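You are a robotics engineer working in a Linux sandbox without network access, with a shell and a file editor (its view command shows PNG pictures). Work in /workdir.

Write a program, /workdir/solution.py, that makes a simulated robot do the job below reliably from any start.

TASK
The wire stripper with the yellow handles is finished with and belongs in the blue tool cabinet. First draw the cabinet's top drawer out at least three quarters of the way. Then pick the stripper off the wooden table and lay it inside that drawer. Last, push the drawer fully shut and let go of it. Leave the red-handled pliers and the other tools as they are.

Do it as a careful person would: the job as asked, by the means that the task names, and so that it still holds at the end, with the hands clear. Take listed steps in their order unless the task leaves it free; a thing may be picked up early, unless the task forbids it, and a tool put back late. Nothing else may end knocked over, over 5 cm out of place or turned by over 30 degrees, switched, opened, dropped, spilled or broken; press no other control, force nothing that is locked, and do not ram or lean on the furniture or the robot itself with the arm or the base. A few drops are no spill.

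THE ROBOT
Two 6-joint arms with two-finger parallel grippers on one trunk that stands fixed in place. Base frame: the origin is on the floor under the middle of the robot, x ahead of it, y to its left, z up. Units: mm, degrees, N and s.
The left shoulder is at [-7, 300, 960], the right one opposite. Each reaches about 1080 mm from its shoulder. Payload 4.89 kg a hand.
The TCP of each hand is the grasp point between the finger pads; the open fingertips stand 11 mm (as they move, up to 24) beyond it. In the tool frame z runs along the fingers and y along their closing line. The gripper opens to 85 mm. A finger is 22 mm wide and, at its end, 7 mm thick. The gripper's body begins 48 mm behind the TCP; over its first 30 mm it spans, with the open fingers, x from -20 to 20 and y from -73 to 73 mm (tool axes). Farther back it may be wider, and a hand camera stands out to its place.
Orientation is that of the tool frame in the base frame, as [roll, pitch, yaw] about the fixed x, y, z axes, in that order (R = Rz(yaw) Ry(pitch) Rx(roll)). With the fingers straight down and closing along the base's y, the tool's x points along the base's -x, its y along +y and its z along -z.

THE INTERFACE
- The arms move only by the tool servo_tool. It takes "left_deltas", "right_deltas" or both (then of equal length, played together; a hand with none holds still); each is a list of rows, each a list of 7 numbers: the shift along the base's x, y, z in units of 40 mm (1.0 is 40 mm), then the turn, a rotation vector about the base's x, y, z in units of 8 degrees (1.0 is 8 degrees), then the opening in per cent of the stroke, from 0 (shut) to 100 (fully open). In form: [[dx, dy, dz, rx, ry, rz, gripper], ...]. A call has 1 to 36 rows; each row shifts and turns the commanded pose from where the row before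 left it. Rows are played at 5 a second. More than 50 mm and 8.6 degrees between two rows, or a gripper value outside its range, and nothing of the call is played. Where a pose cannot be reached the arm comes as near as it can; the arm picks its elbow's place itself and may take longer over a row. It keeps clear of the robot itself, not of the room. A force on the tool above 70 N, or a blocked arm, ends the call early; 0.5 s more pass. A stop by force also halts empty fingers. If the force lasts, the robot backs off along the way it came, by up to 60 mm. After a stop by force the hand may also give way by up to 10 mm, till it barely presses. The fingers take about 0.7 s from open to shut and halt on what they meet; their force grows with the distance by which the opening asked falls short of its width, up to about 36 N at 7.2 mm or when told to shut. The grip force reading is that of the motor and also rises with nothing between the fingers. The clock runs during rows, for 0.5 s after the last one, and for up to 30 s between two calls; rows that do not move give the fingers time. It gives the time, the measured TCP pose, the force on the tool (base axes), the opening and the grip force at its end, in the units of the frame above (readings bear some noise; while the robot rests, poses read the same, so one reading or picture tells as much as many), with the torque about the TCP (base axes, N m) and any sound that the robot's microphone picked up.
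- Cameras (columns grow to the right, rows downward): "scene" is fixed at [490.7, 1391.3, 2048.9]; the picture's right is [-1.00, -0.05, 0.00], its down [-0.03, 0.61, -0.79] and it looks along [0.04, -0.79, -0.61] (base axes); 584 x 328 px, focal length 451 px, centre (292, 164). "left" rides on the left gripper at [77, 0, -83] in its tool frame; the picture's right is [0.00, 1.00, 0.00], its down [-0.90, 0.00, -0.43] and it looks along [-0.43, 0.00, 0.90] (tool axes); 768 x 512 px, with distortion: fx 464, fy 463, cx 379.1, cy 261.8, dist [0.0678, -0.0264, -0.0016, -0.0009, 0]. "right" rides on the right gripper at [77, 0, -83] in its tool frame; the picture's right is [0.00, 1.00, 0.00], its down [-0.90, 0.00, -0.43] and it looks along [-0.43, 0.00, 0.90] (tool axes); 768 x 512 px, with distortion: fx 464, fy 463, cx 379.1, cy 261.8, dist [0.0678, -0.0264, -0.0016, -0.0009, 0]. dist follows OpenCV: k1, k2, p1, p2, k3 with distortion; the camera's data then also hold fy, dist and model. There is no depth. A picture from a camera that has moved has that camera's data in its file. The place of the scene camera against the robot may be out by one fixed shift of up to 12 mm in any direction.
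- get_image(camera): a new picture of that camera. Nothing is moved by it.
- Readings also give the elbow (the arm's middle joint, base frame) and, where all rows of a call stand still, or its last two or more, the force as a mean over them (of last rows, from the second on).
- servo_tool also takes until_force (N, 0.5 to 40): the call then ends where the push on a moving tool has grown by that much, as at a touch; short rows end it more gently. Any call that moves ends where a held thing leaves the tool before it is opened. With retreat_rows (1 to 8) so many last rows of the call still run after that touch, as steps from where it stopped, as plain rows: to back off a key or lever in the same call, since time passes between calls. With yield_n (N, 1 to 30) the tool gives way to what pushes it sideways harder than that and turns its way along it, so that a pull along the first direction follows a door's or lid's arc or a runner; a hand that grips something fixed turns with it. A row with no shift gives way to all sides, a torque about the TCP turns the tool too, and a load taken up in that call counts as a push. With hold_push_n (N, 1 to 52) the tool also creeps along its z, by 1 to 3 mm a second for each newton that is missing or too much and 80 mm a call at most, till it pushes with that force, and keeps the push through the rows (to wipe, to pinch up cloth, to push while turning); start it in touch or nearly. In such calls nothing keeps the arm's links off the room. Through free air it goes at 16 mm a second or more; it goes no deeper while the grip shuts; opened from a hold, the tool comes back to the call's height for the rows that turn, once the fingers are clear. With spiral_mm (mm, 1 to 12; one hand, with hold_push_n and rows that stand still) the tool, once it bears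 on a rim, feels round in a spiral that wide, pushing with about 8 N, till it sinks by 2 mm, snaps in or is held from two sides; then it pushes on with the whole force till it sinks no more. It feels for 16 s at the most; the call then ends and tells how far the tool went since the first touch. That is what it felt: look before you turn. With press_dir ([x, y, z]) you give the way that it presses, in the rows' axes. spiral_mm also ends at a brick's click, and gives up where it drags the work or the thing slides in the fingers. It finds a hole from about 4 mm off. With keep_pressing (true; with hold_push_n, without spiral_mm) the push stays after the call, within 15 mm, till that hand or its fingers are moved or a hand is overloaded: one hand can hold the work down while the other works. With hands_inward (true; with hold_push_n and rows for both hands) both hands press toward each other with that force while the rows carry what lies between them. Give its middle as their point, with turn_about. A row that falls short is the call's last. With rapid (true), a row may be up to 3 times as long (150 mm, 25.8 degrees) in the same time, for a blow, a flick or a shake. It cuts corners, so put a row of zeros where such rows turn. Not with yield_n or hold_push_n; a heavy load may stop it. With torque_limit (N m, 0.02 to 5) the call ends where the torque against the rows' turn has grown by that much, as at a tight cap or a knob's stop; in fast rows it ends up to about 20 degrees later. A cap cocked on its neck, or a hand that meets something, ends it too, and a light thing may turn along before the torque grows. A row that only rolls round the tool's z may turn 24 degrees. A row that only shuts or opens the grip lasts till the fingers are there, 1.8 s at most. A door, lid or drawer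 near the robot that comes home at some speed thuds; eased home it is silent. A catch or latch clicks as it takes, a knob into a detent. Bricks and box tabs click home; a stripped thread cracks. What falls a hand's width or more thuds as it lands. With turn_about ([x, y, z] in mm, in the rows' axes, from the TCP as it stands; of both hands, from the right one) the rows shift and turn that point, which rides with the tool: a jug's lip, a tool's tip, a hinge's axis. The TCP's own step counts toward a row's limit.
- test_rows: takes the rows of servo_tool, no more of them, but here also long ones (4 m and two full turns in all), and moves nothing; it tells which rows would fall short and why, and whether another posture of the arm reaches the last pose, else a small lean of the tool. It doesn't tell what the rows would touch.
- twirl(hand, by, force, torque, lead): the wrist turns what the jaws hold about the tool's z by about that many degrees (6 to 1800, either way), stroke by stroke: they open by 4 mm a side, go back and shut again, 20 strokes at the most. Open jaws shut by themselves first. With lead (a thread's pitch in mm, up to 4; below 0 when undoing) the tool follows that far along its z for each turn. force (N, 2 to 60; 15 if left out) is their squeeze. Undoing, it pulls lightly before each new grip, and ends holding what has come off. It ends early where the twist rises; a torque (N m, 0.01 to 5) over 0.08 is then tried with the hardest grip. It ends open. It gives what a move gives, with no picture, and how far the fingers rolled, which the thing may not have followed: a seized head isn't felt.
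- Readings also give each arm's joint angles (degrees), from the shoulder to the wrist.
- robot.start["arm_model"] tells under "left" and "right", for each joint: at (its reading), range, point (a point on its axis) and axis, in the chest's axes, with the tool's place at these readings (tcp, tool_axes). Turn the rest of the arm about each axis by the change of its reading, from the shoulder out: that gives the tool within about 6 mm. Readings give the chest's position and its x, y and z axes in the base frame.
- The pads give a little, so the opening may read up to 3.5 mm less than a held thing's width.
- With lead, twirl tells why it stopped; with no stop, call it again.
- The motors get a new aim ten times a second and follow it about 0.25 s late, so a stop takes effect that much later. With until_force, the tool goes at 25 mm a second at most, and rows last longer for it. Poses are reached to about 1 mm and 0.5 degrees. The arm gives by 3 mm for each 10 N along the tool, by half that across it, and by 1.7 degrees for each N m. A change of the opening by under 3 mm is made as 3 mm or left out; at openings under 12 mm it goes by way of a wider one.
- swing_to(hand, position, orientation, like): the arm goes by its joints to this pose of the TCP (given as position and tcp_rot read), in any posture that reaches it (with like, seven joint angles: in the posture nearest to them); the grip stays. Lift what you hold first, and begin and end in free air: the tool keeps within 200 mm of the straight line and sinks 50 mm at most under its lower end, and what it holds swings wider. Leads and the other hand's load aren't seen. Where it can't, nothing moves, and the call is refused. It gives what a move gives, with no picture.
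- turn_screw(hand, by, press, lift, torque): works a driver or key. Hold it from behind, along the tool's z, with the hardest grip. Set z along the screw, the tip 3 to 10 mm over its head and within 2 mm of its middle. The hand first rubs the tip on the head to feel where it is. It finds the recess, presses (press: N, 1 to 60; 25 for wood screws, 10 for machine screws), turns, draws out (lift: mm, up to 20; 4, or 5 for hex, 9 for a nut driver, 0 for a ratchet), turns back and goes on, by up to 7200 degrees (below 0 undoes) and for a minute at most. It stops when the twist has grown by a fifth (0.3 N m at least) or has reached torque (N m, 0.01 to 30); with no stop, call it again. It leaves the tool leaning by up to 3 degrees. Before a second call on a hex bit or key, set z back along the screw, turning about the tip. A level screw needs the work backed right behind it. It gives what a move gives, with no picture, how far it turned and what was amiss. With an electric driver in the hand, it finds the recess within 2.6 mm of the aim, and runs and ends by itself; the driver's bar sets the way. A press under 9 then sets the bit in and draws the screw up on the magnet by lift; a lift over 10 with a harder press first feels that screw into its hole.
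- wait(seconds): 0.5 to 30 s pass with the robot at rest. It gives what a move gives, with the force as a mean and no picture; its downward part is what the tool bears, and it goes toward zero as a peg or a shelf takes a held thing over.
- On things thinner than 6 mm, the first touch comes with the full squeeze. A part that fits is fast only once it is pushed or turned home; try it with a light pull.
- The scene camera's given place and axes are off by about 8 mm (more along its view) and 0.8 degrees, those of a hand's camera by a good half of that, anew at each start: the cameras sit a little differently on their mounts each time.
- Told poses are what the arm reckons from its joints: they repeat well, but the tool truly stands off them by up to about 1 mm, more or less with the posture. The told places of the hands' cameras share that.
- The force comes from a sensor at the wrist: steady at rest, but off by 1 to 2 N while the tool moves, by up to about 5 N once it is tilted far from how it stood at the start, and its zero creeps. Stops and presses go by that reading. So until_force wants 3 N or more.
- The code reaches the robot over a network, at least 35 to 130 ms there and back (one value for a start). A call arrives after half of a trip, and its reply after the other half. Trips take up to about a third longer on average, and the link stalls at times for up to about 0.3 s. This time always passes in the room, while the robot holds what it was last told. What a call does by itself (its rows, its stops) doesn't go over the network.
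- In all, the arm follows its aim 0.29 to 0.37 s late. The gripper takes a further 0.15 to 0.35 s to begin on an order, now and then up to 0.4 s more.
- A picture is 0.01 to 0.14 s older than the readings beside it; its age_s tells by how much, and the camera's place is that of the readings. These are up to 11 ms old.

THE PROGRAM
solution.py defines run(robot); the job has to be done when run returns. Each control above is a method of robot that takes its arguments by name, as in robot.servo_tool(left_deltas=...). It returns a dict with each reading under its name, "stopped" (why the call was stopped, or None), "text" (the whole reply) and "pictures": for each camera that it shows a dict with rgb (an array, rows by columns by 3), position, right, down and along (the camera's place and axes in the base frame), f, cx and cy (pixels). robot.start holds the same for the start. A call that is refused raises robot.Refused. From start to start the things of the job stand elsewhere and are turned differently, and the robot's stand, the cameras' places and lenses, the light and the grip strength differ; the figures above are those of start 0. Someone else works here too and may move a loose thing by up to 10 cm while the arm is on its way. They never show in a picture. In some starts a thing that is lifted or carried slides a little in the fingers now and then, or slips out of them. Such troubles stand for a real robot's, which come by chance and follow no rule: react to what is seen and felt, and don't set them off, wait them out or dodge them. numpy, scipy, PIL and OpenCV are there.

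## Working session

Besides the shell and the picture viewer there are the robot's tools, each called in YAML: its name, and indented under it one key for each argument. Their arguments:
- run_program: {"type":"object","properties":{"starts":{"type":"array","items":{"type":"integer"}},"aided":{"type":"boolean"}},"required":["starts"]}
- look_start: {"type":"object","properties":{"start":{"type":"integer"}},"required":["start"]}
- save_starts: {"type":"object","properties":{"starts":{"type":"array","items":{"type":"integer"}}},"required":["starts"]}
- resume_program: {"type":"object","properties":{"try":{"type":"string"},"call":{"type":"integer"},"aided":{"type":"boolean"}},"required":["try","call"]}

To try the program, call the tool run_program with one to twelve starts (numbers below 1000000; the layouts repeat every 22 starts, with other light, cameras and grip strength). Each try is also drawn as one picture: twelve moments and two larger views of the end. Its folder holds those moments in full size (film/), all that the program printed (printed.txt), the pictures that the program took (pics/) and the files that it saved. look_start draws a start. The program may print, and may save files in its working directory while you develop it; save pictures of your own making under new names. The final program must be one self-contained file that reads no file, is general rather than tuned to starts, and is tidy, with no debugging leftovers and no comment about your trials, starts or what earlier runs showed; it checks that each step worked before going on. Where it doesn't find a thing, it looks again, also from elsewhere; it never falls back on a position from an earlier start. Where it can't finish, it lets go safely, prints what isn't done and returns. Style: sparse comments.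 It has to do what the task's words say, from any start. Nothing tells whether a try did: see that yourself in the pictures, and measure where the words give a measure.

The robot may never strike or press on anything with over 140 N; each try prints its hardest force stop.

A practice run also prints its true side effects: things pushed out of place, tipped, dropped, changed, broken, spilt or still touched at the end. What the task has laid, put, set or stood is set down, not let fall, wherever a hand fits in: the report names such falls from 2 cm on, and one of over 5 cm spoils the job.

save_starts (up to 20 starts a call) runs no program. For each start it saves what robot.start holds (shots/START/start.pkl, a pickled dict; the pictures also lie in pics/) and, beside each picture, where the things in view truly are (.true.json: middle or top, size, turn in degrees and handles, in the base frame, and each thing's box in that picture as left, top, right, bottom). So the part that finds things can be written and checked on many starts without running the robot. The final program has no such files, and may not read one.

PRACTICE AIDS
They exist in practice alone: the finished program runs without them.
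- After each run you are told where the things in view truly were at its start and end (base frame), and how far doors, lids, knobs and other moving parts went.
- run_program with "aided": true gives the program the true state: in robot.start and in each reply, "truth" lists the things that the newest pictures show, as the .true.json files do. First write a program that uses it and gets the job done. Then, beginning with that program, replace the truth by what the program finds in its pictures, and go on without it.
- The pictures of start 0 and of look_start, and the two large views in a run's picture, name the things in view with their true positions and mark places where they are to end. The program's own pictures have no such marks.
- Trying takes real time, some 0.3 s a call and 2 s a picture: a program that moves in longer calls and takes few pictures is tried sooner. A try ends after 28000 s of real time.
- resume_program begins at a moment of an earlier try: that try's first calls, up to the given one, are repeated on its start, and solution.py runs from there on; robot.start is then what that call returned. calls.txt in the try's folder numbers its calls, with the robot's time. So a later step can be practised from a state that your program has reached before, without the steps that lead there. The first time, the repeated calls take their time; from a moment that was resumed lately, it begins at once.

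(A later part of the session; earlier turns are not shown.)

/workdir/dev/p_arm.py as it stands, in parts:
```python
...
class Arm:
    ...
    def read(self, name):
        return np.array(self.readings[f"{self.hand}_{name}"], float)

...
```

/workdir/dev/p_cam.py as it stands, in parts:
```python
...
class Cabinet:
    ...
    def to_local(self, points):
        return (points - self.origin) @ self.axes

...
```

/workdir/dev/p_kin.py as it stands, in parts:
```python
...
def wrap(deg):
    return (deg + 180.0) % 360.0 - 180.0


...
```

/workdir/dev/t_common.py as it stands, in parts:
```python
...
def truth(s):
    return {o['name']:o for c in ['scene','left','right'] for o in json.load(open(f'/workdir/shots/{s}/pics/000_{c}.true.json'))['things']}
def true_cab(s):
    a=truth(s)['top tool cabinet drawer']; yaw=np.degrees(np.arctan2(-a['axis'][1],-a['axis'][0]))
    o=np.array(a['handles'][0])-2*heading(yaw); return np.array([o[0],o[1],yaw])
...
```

```bash
cd /workdir/dev; cat t_common.py t7.py lg.sh mont.py; ls ../runs | tail -30; ls ../runs/012_start23 ../runs/012_start23/pics; sed -n 25,60p ../runs/012_start23/calls.txt | cut -c1-150
```

```text
import pickle,json,sys,time
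for p in ['p_head','p_kin','p_cam','p_see']: exec(open(f'/workdir/dev/{p}.py').read())
np.set_printoptions(suppress=True,precision=1,linewidth=200)
def start(s): return pickle.load(open(f'/workdir/shots/{s}/start.pkl','rb'))
def truth(s):
    return {o['name']:o for c in ['scene','left','right'] for o in json.load(open(f'/workdir/shots/{s}/pics/000_{c}.true.json'))['things']}
def true_cab(s):
    a=truth(s)['top tool cabinet drawer']; yaw=np.degrees(np.arctan2(-a['axis'][1],-a['axis'][0]))
    o=np.array(a['handles'][0])-2*heading(yaw); return np.array([o[0],o[1],yaw])
def pose(st,h): return np.array(st[h+'_position']),Rotation.from_euler('xyz',st[h+'_tcp_rot'],degrees=True).as_matrix()
def views(s):
    st=start(s); out=[View(st['pictures']['scene'])]
    for h in['left','right']:
        out.append(View(st['pictures'][h],mount_error(View(st['pictures'][h]),*pose(st,h))))
    return out
def runview(run,name):
    sys.path.insert(0,'/workdir/dev'); import geo
    s=int(run.split('start')[1]); cam=name.split('_')[1]
    c=geo.load(f'/workdir/runs/{run}/pics/{name}')
    if cam=='scene': return View(c)
    c0=geo.load(f'/workdir/runs/{run}/pics/000_{cam}')
    try: st=start(s); p,R=pose(st,cam)
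    except FileNotFoundError:
        A=np.array([c0['right'],c0['down'],c0['along']]); T=np.array([[0,1,0],[-.9026,0,-.4305],[-.4305,0,.9026]])
        R=facing(0); p=c0['position']-R@CAMERA
    return View(c,mount_error(View(c0),p,R))
def show(im,k=1,g=0.7):
    im=np.clip(im,0,255)
    if im.ndim==2: im=np.dstack([im]*3)
    im=(255*(im/255.)**g).astype(np.uint8)[:,:,::-1]
    return cv2.resize(im,None,fx=k,fy=k,interpolation=cv2.INTER_CUBIC) if k!=1 else im.copy()

def DBG(*a):
    if VERB: print('#', *[np.round(x, 1) if isinstance(x, (float, np.ndarray)) else x for x in a])
VERB=True
exec(open('/workdir/dev/t_common.py').read())
import glob,os
def names(run): return sorted(os.path.basename(f)[:-4] for f in glob.glob(f'/workdir/runs/{run}/pics/*left.png'))
for s in (23,32,31):
    run=f'012_start{s}'; fs=names(run); cab=Cabinet(*true_cab(s)); t=time.time()
    vs=[runview(run,f) for f in fs[3:5]]
    st=find_stripper(vs,cab.to_base([-80,550,768]),260); print(s,'table',time.time()-t,st and (st.pivot,st.misfit))
for s,f in ((23,'058_left'),(32,'064_left')):
    cab=Cabinet(*true_cab(s)); st=find_stripper([runview(f'012_start{s}',f)],cab.to_base([-150,150,860]),260); print(s,'drawer',st and (st.pivot,st.misfit))
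A=np.array([[0,1,0],[-.9026,0,-.4305],[-.4305,0,.9026]])
for s in (22,25,26,28,29,31,32,34,35,36,37):
    run=f'012_start{s}'; out=[]
    for f in names(run)[6:8]:
        v=runview(run,f); c=json.load(open(f'/workdir/runs/{run}/pics/{f}.json')); R=v.axes.T@A; p=np.array(c['position'])-R@CAMERA
        sc,m,w=max((fit_grip([v],p+R@[x,0,17],R[:,0]) for x in (-18,18)),key=lambda f:f[0]); out.append((round(sc,2),(m-p)@R))
    print(s,out)
#!/bin/sh
# log of the stow part
sed -n '/^# pulled/,/^# shut/p' /workdir/runs/$1/log.txt | sed 's/stopped in row \([0-9]*\) (left hand): the force on the tool changed.*/TOUCH\1/; s/ q\[[^]]*\]//; s/until_force/uf/' | cut -c1-190 | tail -n +6 | head -n -${2:-11}
import cv2,sys,numpy as np
def mont(files,out,cols=3,w=640,labels=None):
    ims=[]
    for i,f in enumerate(files):
        im=cv2.imread(f) if isinstance(f,str) else f
        im=cv2.resize(im,(w,int(im.shape[0]*w/im.shape[1])),interpolation=cv2.INTER_AREA)
        cv2.putText(im,str(labels[i]) if labels else str(i),(5,20),0,0.7,(0,255,0),2)
        ims.append(im)
    h=max(i.shape[0] for i in ims)
    ims=[cv2.copyMakeBorder(i,0,h-i.shape[0],0,0,0) for i in ims]
    while len(ims)%cols: ims.append(np.zeros_like(ims[0]))
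    cv2.imwrite(out,np.vstack([np.hstack(ims[i:i+cols]) for i in range(0,len(ims),cols)]))
if __name__=='__main__':
    mont(sys.argv[4:],sys.argv[1],int(sys.argv[2]),int(sys.argv[3]),[f.split('/')[-1][:-4] for f in sys.argv[4:]])
006_start0
006_start12
006_start19
006_start2
007_start19
008_start11
008_start17
008_start19
008_start21
008_start5
008_start8
009_start19
010_start11
010_start19
010_start5
011_start11
012_start22
012_start23
012_start25
012_start26
012_start28
012_start29
012_start31
012_start32
012_start34
012_start35
012_start36
012_start37
013_start32
014_start32
../runs/012_start23:
calls.txt
film
film.png
log.txt
pics
printed.txt
solution.py

../runs/012_start23/pics:
000_left.json
000_left.png
000_right.json
000_right.png
000_scene.json
000_scene.png
005_left.json
005_left.png
028_left.json
028_left.png
029_scene.json
029_scene.png
031_left.json
031_left.png
035_left.json
035_left.png
040_left.json
040_left.png
050_left.json
050_left.png
058_left.json
058_left.png
060_left.json
060_left.png
061_scene.json
061_scene.png
063_left.json
063_left.png
066_left.json
066_left.png
068_left.json
068_left.png
070_left.json
070_left.png
073_left.json
073_left.png
075_left.json
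075_left.png
077_left.json
077_left.png
25 64.8 s servo_tool
26 64.8 s get_image
27 70.0 s servo_tool
28 71.9 s servo_tool
29 74.1 s servo_tool
30 74.1 s get_image
31 75.1 s servo_tool
32 78.2 s servo_tool
33 81.0 s servo_tool
34 82.3 s servo_tool
35 84.3 s servo_tool
36 86.8 s servo_tool
37 86.8 s get_image
38 89.6 s servo_tool
39 92.9 s servo_tool
40 95.0 s servo_tool
41 97.1 s servo_tool
42 101.4 s servo_tool
43 101.5 s get_image
44 104.6 s servo_tool
45 104.7 s get_image
46 104.9 s get_image
47 108.6 s servo_tool
48 108.7 s get_image
49 112.4 s servo_tool
50 112.4 s get_image
51 114.9 s servo_tool
52 115.0 s get_image
53 117.7 s servo_tool
54 117.7 s get_image
55 120.2 s servo_tool
56 120.3 s get_image
57 123.8 s servo_tool
58 123.8 s get_image
59 126.3 s servo_tool
60 126.4 s get_image
```

```bash
cd /workdir/dev; ./lg.sh 012_start23 | cut -c1-260 | head -50; cat ../shots/0/pics/000_scene.true.json | head -c 3000
```

```text
t55.7 l [563.0, -172.8, 1160.8] [179.8, 0.0, -179.8] F[0.8, 0.0, 0.3] g85.2  
t57.2 l [565.1, -172.0, 1109.6] [-179.7, 0.0, 179.7] F[1.2, 0.1, 1.5] g85.2  
t61.1 l [513.0, 201.8, 1198.2] [-179.9, 0.0, -179.8] F[0.8, -0.3, -0.3] g85.2  
t63.2 l [626.4, 185.9, 1097.8] [180.0, 0.0, -179.8] F[0.5, -0.7, 1.6] g85.2  
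t64.8 l [626.7, 186.8, 1045.9] [180.0, 0.0, 179.7] F[0.2, -0.4, 1.1] g85.2  
# option 0 1 29.7 16.0 [-23.4 472.4 785. ]
# option 0 -1 29.7 16.0 [-23.4 472.4 785. ]
# option 1 1 29.7 11.7 [-121.3  532.3  785. ]
# option 1 -1 29.7 11.8 [-121.3  532.3  785. ]
t70.0 l [712.8, 149.4, 1024.2] [179.8, -0.1, -69.5] F[0.3, -0.5, 1.3] g29.9  
t71.9 l [714.0, 149.3, 895.1] [179.8, -0.1, -69.5] F[-0.2, -0.7, 1.7] g29.9  
t74.1 l [712.6, 150.2, 839.8] [-179.8, 0.2, -70.0] F[0.8, 0.1, 1.3] g29.9  
# grip [-1.  -2.3  0. ] 0.5
t75.1 l [715.7, 151.3, 839.9] [-179.9, 0.2, -70.0] F[0.3, -0.1, 0.7] g29.9  
t78.2 l [716.1, 150.9, 794.9] [-179.9, 0.2, -70.0] F[0.9, 0.4, 1.1] g29.9 {'uf': 4} 
t81.0 l [715.8, 151.2, 783.9] [-179.8, 0.2, -70.0] F[0.0, 0.3, 1.4] g29.9 {'uf': 4} TOUCH11
t82.3 l [715.8, 151.1, 785.9] [-179.9, 0.2, -70.0] F[1.0, 0.3, 0.1] g29.9  
t84.3 l [715.7, 151.2, 785.9] [179.9, -0.3, -70.0] F[0.9, 0.0, 0.3] g13.9  
# gripped [ 0.5 -0.2  0.9] 13.9
t86.8 l [715.2, 151.1, 826.3] [180.0, -0.3, -70.0] F[0.3, 0.1, 0.4] g13.9  
# grip [16.7  0.2  0.1] 2.2
t89.6 l [714.8, 150.8, 1024.9] [179.9, 0.2, -70.0] F[0.7, -0.2, -0.3] g13.9  
t92.9 l [550.1, -139.0, 1025.5] [179.9, -0.2, -70.0] F[0.9, -0.1, 1.0] g0.0  stopped in row 14 (left hand): the held thing left the tool; the commanded pose is now the measured one
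{"time_s": 0.0, "things": [{"name": "top tool cabinet drawer", "centre": [901.0, -320.0, 872.0], "handles": [[738.0, -320.0, 912.0]], "moves": "slides", "axis": [-1.0, 0.0, 0.0], "now": 0.0, "shut_open": [0.0, 375.0], "box": [235, 86, 259, 176]}, {"name": "wire stripper", "centre": [661.0, 237.0, 766.0], "size": [157.0, 25.0, 11.0], "yaw": -123.0, "tilt": 0, "foot_top_z": [760.0, 771.0], "box": [245, 222, 272, 244]}]}
```

```bash
cd /workdir/dev; python3 mont.py m.png 2 768 ../runs/012_start23/pics/{035,040,050,058}_left.png; ./lg.sh 012_start23 | cut -c1-200 | sed -n 20,40p; cat ../runs/012_start23/printed.txt | head -20
```

```text
t86.8 l [715.2, 151.1, 826.3] [180.0, -0.3, -70.0] F[0.3, 0.1, 0.4] g13.9  
# grip [16.7  0.2  0.1] 2.2
t89.6 l [714.8, 150.8, 1024.9] [179.9, 0.2, -70.0] F[0.7, -0.2, -0.3] g13.9  
t92.9 l [550.1, -139.0, 1025.5] [179.9, -0.2, -70.0] F[0.9, -0.1, 1.0] g0.0  stopped in row 14 (left hand): the held thing left the tool; the commanded pose is now the measured one
trouble the left hand did not get to [ 549. -141. 1025.]: stopped in row 14 (left hand): the held thing left the tool; the commanded pose is now the measured one 0.0
Traceback (most recent call last):
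  File "solution.py", line 875, in run
    job.stow()
    ~~~~~~~~^^
  File "solution.py", line 846, in stow
    stripper, clutter = (stripper, floor) if stripper else self.search_table()
                                                           ~~~~~~~~~~~~~~~~~^^
  File "solution.py", line 735, in search_table
    raise Trouble("the stripper was not found")
<run_path>.Trouble: the stripper was not found
```

View /workdir/dev/m.png

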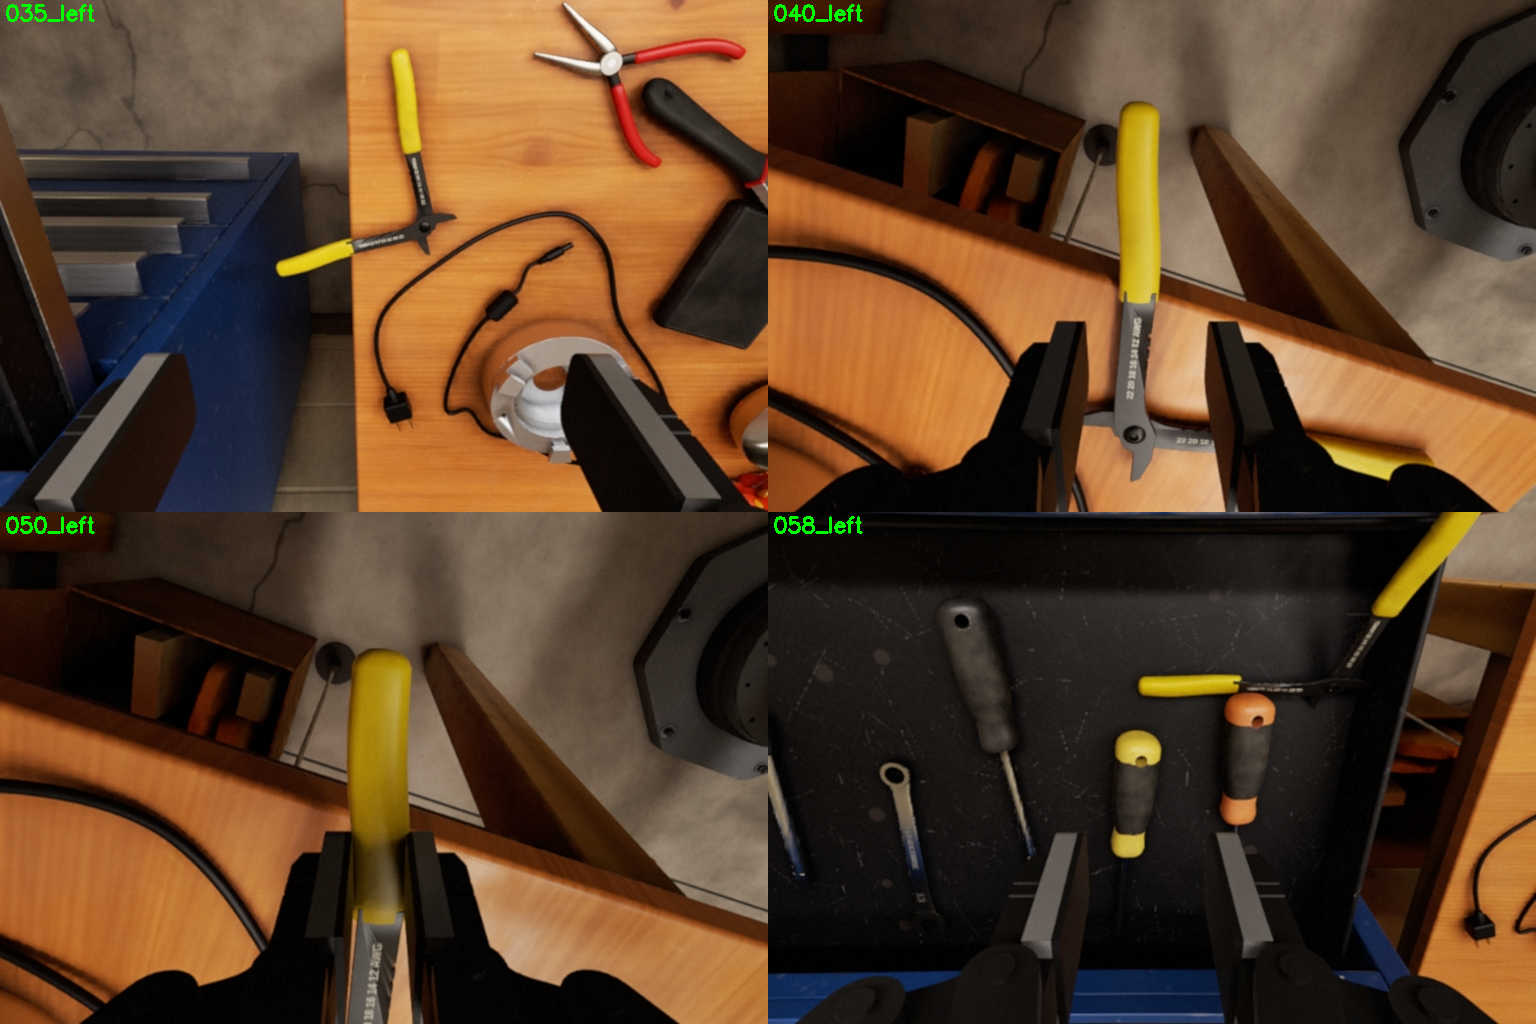

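```bash
cd /workdir/dev; cat > t8.py <<'EOF'
exec(open('/workdir/dev/t_common.py').read())
for s in range(22):
    t=truth(s); c=true_cab(s); cab=Cabinet(*c); w=t.get('wire stripper')
    print(s,c, w and cab.to_local(np.array(w['centre'])), w and (w['centre'], round(wrap(w['yaw']-c[2])), w['tilt'], w['size']))
EOF
python3 t8.py; python3 mont.py m.png 3 584 ../shots/{0,2,8,16,17,20}/pics/000_scene.png
```

```text
0 [ 736. -320.   -0.] [-75. 557. 766.] ([661.0, 237.0, 766.0], -123, 0, [157.0, 25.0, 11.0])
1 [ 736. -320.   -0.] [-96. 535. 766.] ([640.0, 215.0, 766.0], -165, 2, [157.0, 25.0, 11.0])
2 [817.6 364.6  45. ] [-74.4 550.1 766. ] ([376.0, 701.0, 766.0], -113, 0, [157.0, 25.0, 11.0])
3 [ 786. -320.   -0.] [-108.  529.  766.] ([678.0, 209.0, 766.0], -135, 0, [157.0, 25.0, 11.0])
4 [781.6 329.6  45. ] [-64.5 544.5 766. ] ([351.0, 669.0, 766.0], -10, 0, [157.0, 25.0, 11.0])
5 [817.6 365.6  45. ] [-101.9  559.3  766. ] ([350.0, 689.0, 766.0], -81, 3, [157.0, 25.0, 11.0])
6 [ 786. -320.   -0.] [-101.  536.  766.] ([685.0, 216.0, 766.0], -25, 0, [157.0, 25.0, 11.0])
7 [ 736. -320.   -0.] [-68. 550. 766.] ([668.0, 230.0, 766.0], -70, 2, [157.0, 25.0, 11.0])
8 [ 836. -320.   -0.] [-125.  524.  766.] ([711.0, 204.0, 766.0], -36, 0, [157.0, 25.0, 11.0])
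9 [ 786. -320.   -0.] [-31. 537. 768.] ([755.0, 217.0, 768.0], 13, 2, [157.0, 25.0, 11.0])
10 [ 836. -270.   -0.] [-44. 524. 766.] ([792.0, 254.0, 766.0], -17, 5, [157.0, 25.0, 11.0])
11 [ 786. -320.   -0.] [-61. 542. 768.] ([725.0, 222.0, 768.0], -161, 5, [157.0, 25.0, 11.0])
12 [ 836. -320.   -0.] [-42. 533. 766.] ([794.0, 213.0, 766.0], -19, 0, [157.0, 25.0, 11.0])
13 [ 736. -320.   -0.] [-155.  532.  766.] ([581.0, 212.0, 766.0], -129, 0, [157.0, 25.0, 11.0])
14 [ 836. -320.   -0.] [-154.  554.  766.] ([682.0, 234.0, 766.0], 13, 1, [157.0, 25.0, 11.0])
15 [ 736. -320.   -0.] [-48. 529. 768.] ([688.0, 209.0, 768.0], -150, 5, [157.0, 25.0, 11.0])
16 [ 836. -270.   -0.] [-176.  553.  766.] ([660.0, 283.0, 766.0], -160, 1, [157.0, 25.0, 11.0])
17 [ 736. -320.   -0.] [-71. 519. 766.] ([665.0, 199.0, 766.0], 4, 0, [157.0, 25.0, 11.0])
18 [ 786. -270.   -0.] [-140.  542.  766.] ([646.0, 272.0, 766.0], 6, 0, [157.0, 25.0, 11.0])
19 [ 586. -320.   -0.] [-167.  544.  766.] ([419.0, 224.0, 766.0], -157, 1, [157.0, 25.0, 11.0])
20 [ 736. -320.   -0.] [-115.  574.  766.] ([621.0, 254.0, 766.0], -177, 1, [157.0, 25.0, 11.0])
21 [ 736. -370.   -0.] [-68. 541. 768.] ([668.0, 171.0, 768.0], 61, 2, [157.0, 25.0, 11.0])
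```

View /workdir/dev/m.png

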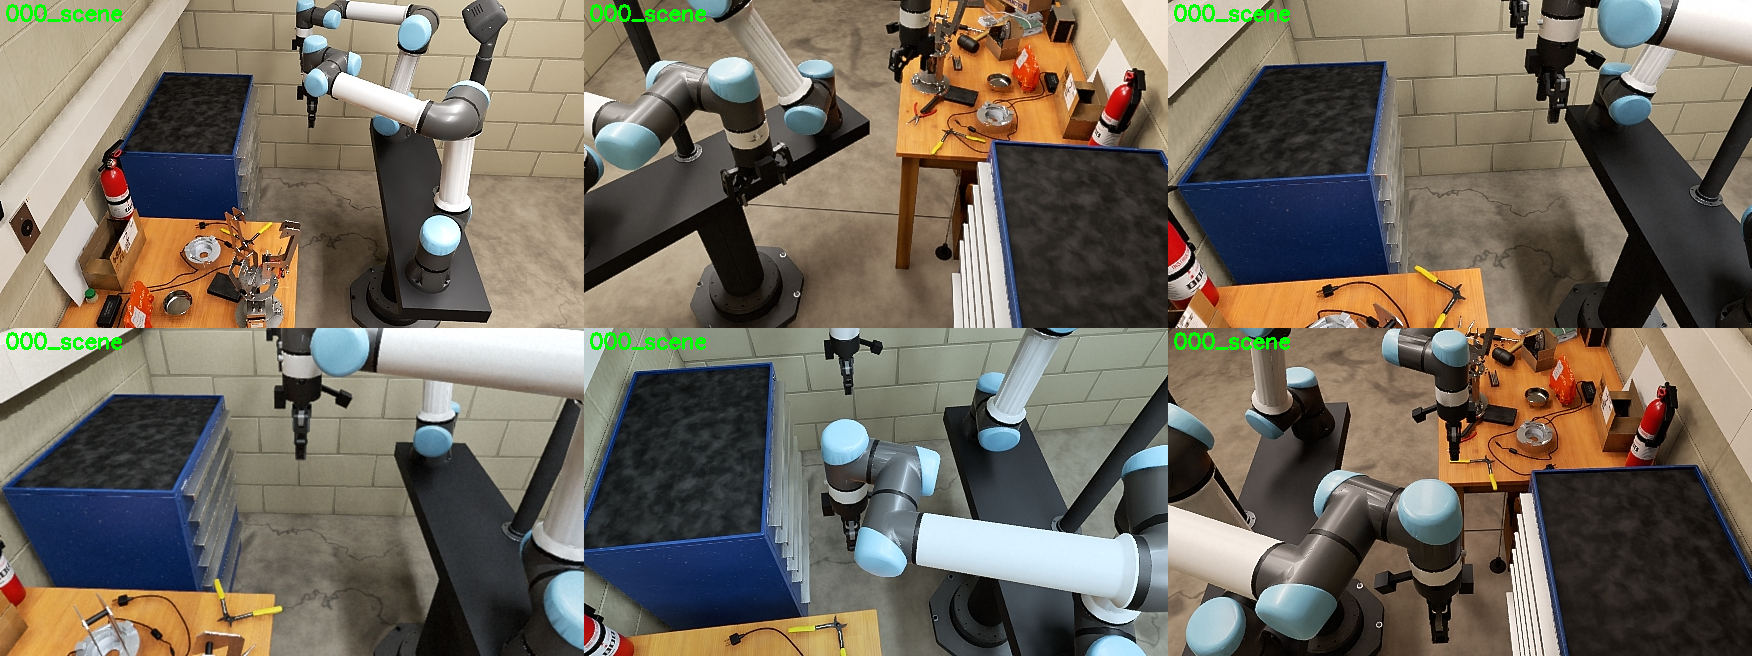

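```bash
cd /workdir/dev; sed -n '/^# plan/,/^# pulled/p' ../runs/012_start25/log.txt | cut -c1-250; echo ...; tail -n 17 ../runs/012_start25/log.txt | cut -c1-250; grep -h "^# touch\|^# pulled\|^# shut" ../runs/012_*/log.txt | paste - - - | cut -c1-150
```

```text
# plan right (180, 0, 1) 50.9
t20.6 r [735.0, -144.2, 1200.3] [90.1, 0.2, 89.8] F[-1.9, -1.4, -0.6] g85.0 q[18, 15, 85, 10, -108, -90] swing 
t23.1 r [734.0, -143.8, 915.0] [90.1, -0.4, 89.7] F[-2.4, -1.2, -0.4] g55.4 q[18, 34, 105, 49, -108, -90]  
t27.6 r [800.4, -143.9, 914.7] [90.0, -0.4, 89.7] F[-3.8, -1.5, -0.1] g55.4 q[16, 40, 94, 44, -106, -90] {'until_force': 5} stopped in row 19 (right hand): the force on the tool changed by as much as was asked; the commanded pose now lies on the row'
# touch 0.8
t29.0 r [794.7, -144.4, 915.7] [90.1, -0.4, 89.7] F[-1.9, -1.6, -0.8] g55.4 q[16, 39, 95, 44, -106, -90]  
t31.2 r [794.8, -144.4, 915.8] [89.4, 0.0, 89.7] F[-1.8, -2.1, 1.7] g23.0 q[16, 39, 95, 45, -106, -90]  
t32.6 r [794.8, -144.4, 915.7] [89.3, 0.0, 89.7] F[-1.4, -1.5, 1.4] g23.0 q[16, 39, 95, 46, -106, -90] {'yield_n': 4} 
t35.2 r [771.2, -144.4, 915.7] [89.2, 0.0, 89.7] F[2.2, -1.9, 0.3] g23.0 q[16, 37, 99, 48, -107, -90] {'yield_n': 6} 
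t40.2 r [486.9, -144.2, 915.8] [89.2, 0.0, 89.7] F[2.5, -3.2, -0.2] g23.0 q[32, 18, 136, 65, -123, -90] {'yield_n': 6} 
# pulled [ 3.079e+02 -2.000e-01 -1.000e-01] -0.0
...
t115.3 l [604.0, -145.8, 1025.4] [-179.9, 0.1, -90.1] F[0.2, -0.2, -0.8] g30.4 q[36, 42, 50, 92, 90, 126]  
t119.8 l [616.3, -163.0, 1109.3] [-180.0, 0.0, 160.0] F[0.1, -0.4, -0.6] g30.4 q[37, 48, 25, 74, 90, 17]  
# in drawer 15.6 15.0 3.8
t121.3 l [616.1, -163.0, 1120.5] [-180.0, 0.1, 160.0] F[0.4, 0.2, -0.7] g30.4 q[37, 50, 22, 71, 90, 17]  
t125.9 l [370.0, 499.5, 1299.2] [180.0, -0.3, 180.0] F[0.1, 0.0, -0.4] g30.4 q[-39, -21, 83, 62, 90, -39]  
t131.1 r [447.3, -144.1, 1199.7] [89.8, -0.2, 89.9] F[-2.5, -1.2, 0.4] g55.4 q[37, -14, 115, 11, -127, -90] swing 
t133.7 r [446.1, -144.0, 916.1] [90.1, 0.3, 89.8] F[-1.8, -2.2, -0.2] g55.4 q[37, 15, 139, 64, -127, -90]  
t135.9 r [487.3, -144.0, 915.7] [90.2, -0.2, 89.7] F[-3.0, -2.5, -0.9] g55.4 q[32, 17, 136, 63, -123, -90]  
t138.1 r [487.4, -144.1, 916.0] [89.4, 0.0, 89.7] F[-3.5, -3.0, 1.2] g23.0 q[32, 18, 136, 64, -123, -90]  
t139.5 r [487.4, -144.0, 916.0] [89.4, 0.0, 89.7] F[-1.5, -2.4, -0.8] g23.0 q[32, 18, 136, 64, -123, -90] {'yield_n': 4} 
t151.8 r [769.4, -144.2, 915.9] [89.4, 0.0, 88.6] F[-6.2, -3.5, 0.2] g23.0 q[17, 37, 99, 47, -108, -90] {'yield_n': 6, 'until_force': 25} 
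t155.7 r [796.1, -143.9, 915.9] [89.6, 0.0, 88.3] F[-6.8, -3.2, 3.4] g23.0 q[16, 40, 94, 45, -108, -90] {'until_force': 28} stopped in row 17 (right hand): the force on the tool changed by as much as was asked; the commanded pose now lies on the row'
# shut -1.3
t158.8 r [795.9, -143.9, 915.8] [89.3, 0.0, 88.4] F[-2.8, -1.8, -0.5] g55.4 q[16, 40, 95, 45, -108, -90]  
t160.6 r [756.8, -144.3, 915.5] [90.1, 0.0, 88.4] F[-2.1, -2.1, -0.9] g55.4 q[17, 36, 101, 47, -109, -90]  
t163.2 r [756.6, -144.0, 1199.8] [90.1, 0.1, 88.4] F[-2.6, -1.8, -0.9] g55.4 q[17, 18, 81, 9, -109, -90]  
t168.0 r [370.4, -500.4, 1300.4] [179.8, -0.1, 179.8] F[0.2, 0.6, -0.5] g55.4 q[-39, -21, 83, 62, 90, -39] swing 
# touch 0.0	# pulled [3.066e+02 2.000e-01 2.000e-01] 0.0	# shut -0.7
# touch -1.2	# pulled [ 3.08e+02  1.00e-01 -3.00e-01] 0.0	# touch 0.8
# pulled [ 3.079e+02 -2.000e-01 -1.000e-01] -0.0	# shut -1.3	# touch 7.0
# pulled [216.8 217.1  -0.4] 45.0	# shut -1.2	# touch 1.0
# pulled [307.2   0.    0. ] 0.0	# shut -0.8	# touch 1.6
# pulled [ 3.075e+02 -2.000e-01  2.000e-01] -0.0	# shut -1.0	# touch -1.9
# pulled [308.   0.   0.] 0.0	# shut -1.7	# touch 1.0
# pulled [ 3.07e+02 -2.00e-01  1.00e-01] -0.0	# touch -4.4	# pulled [3.065e+02 1.000e-01 1.000e-01] 0.0
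# shut -0.4	# touch 1.4	# pulled [ 3.07e+02  1.00e-01 -1.00e-01] 0.0
# shut -2.1	# touch -0.5	# pulled [ 3.065e+02 -1.000e-01  2.000e-01] -0.0
# shut -1.6	# touch 0.2	# pulled [3.068e+02 2.000e-01 1.000e-01] 0.0
# shut -0.4		
```

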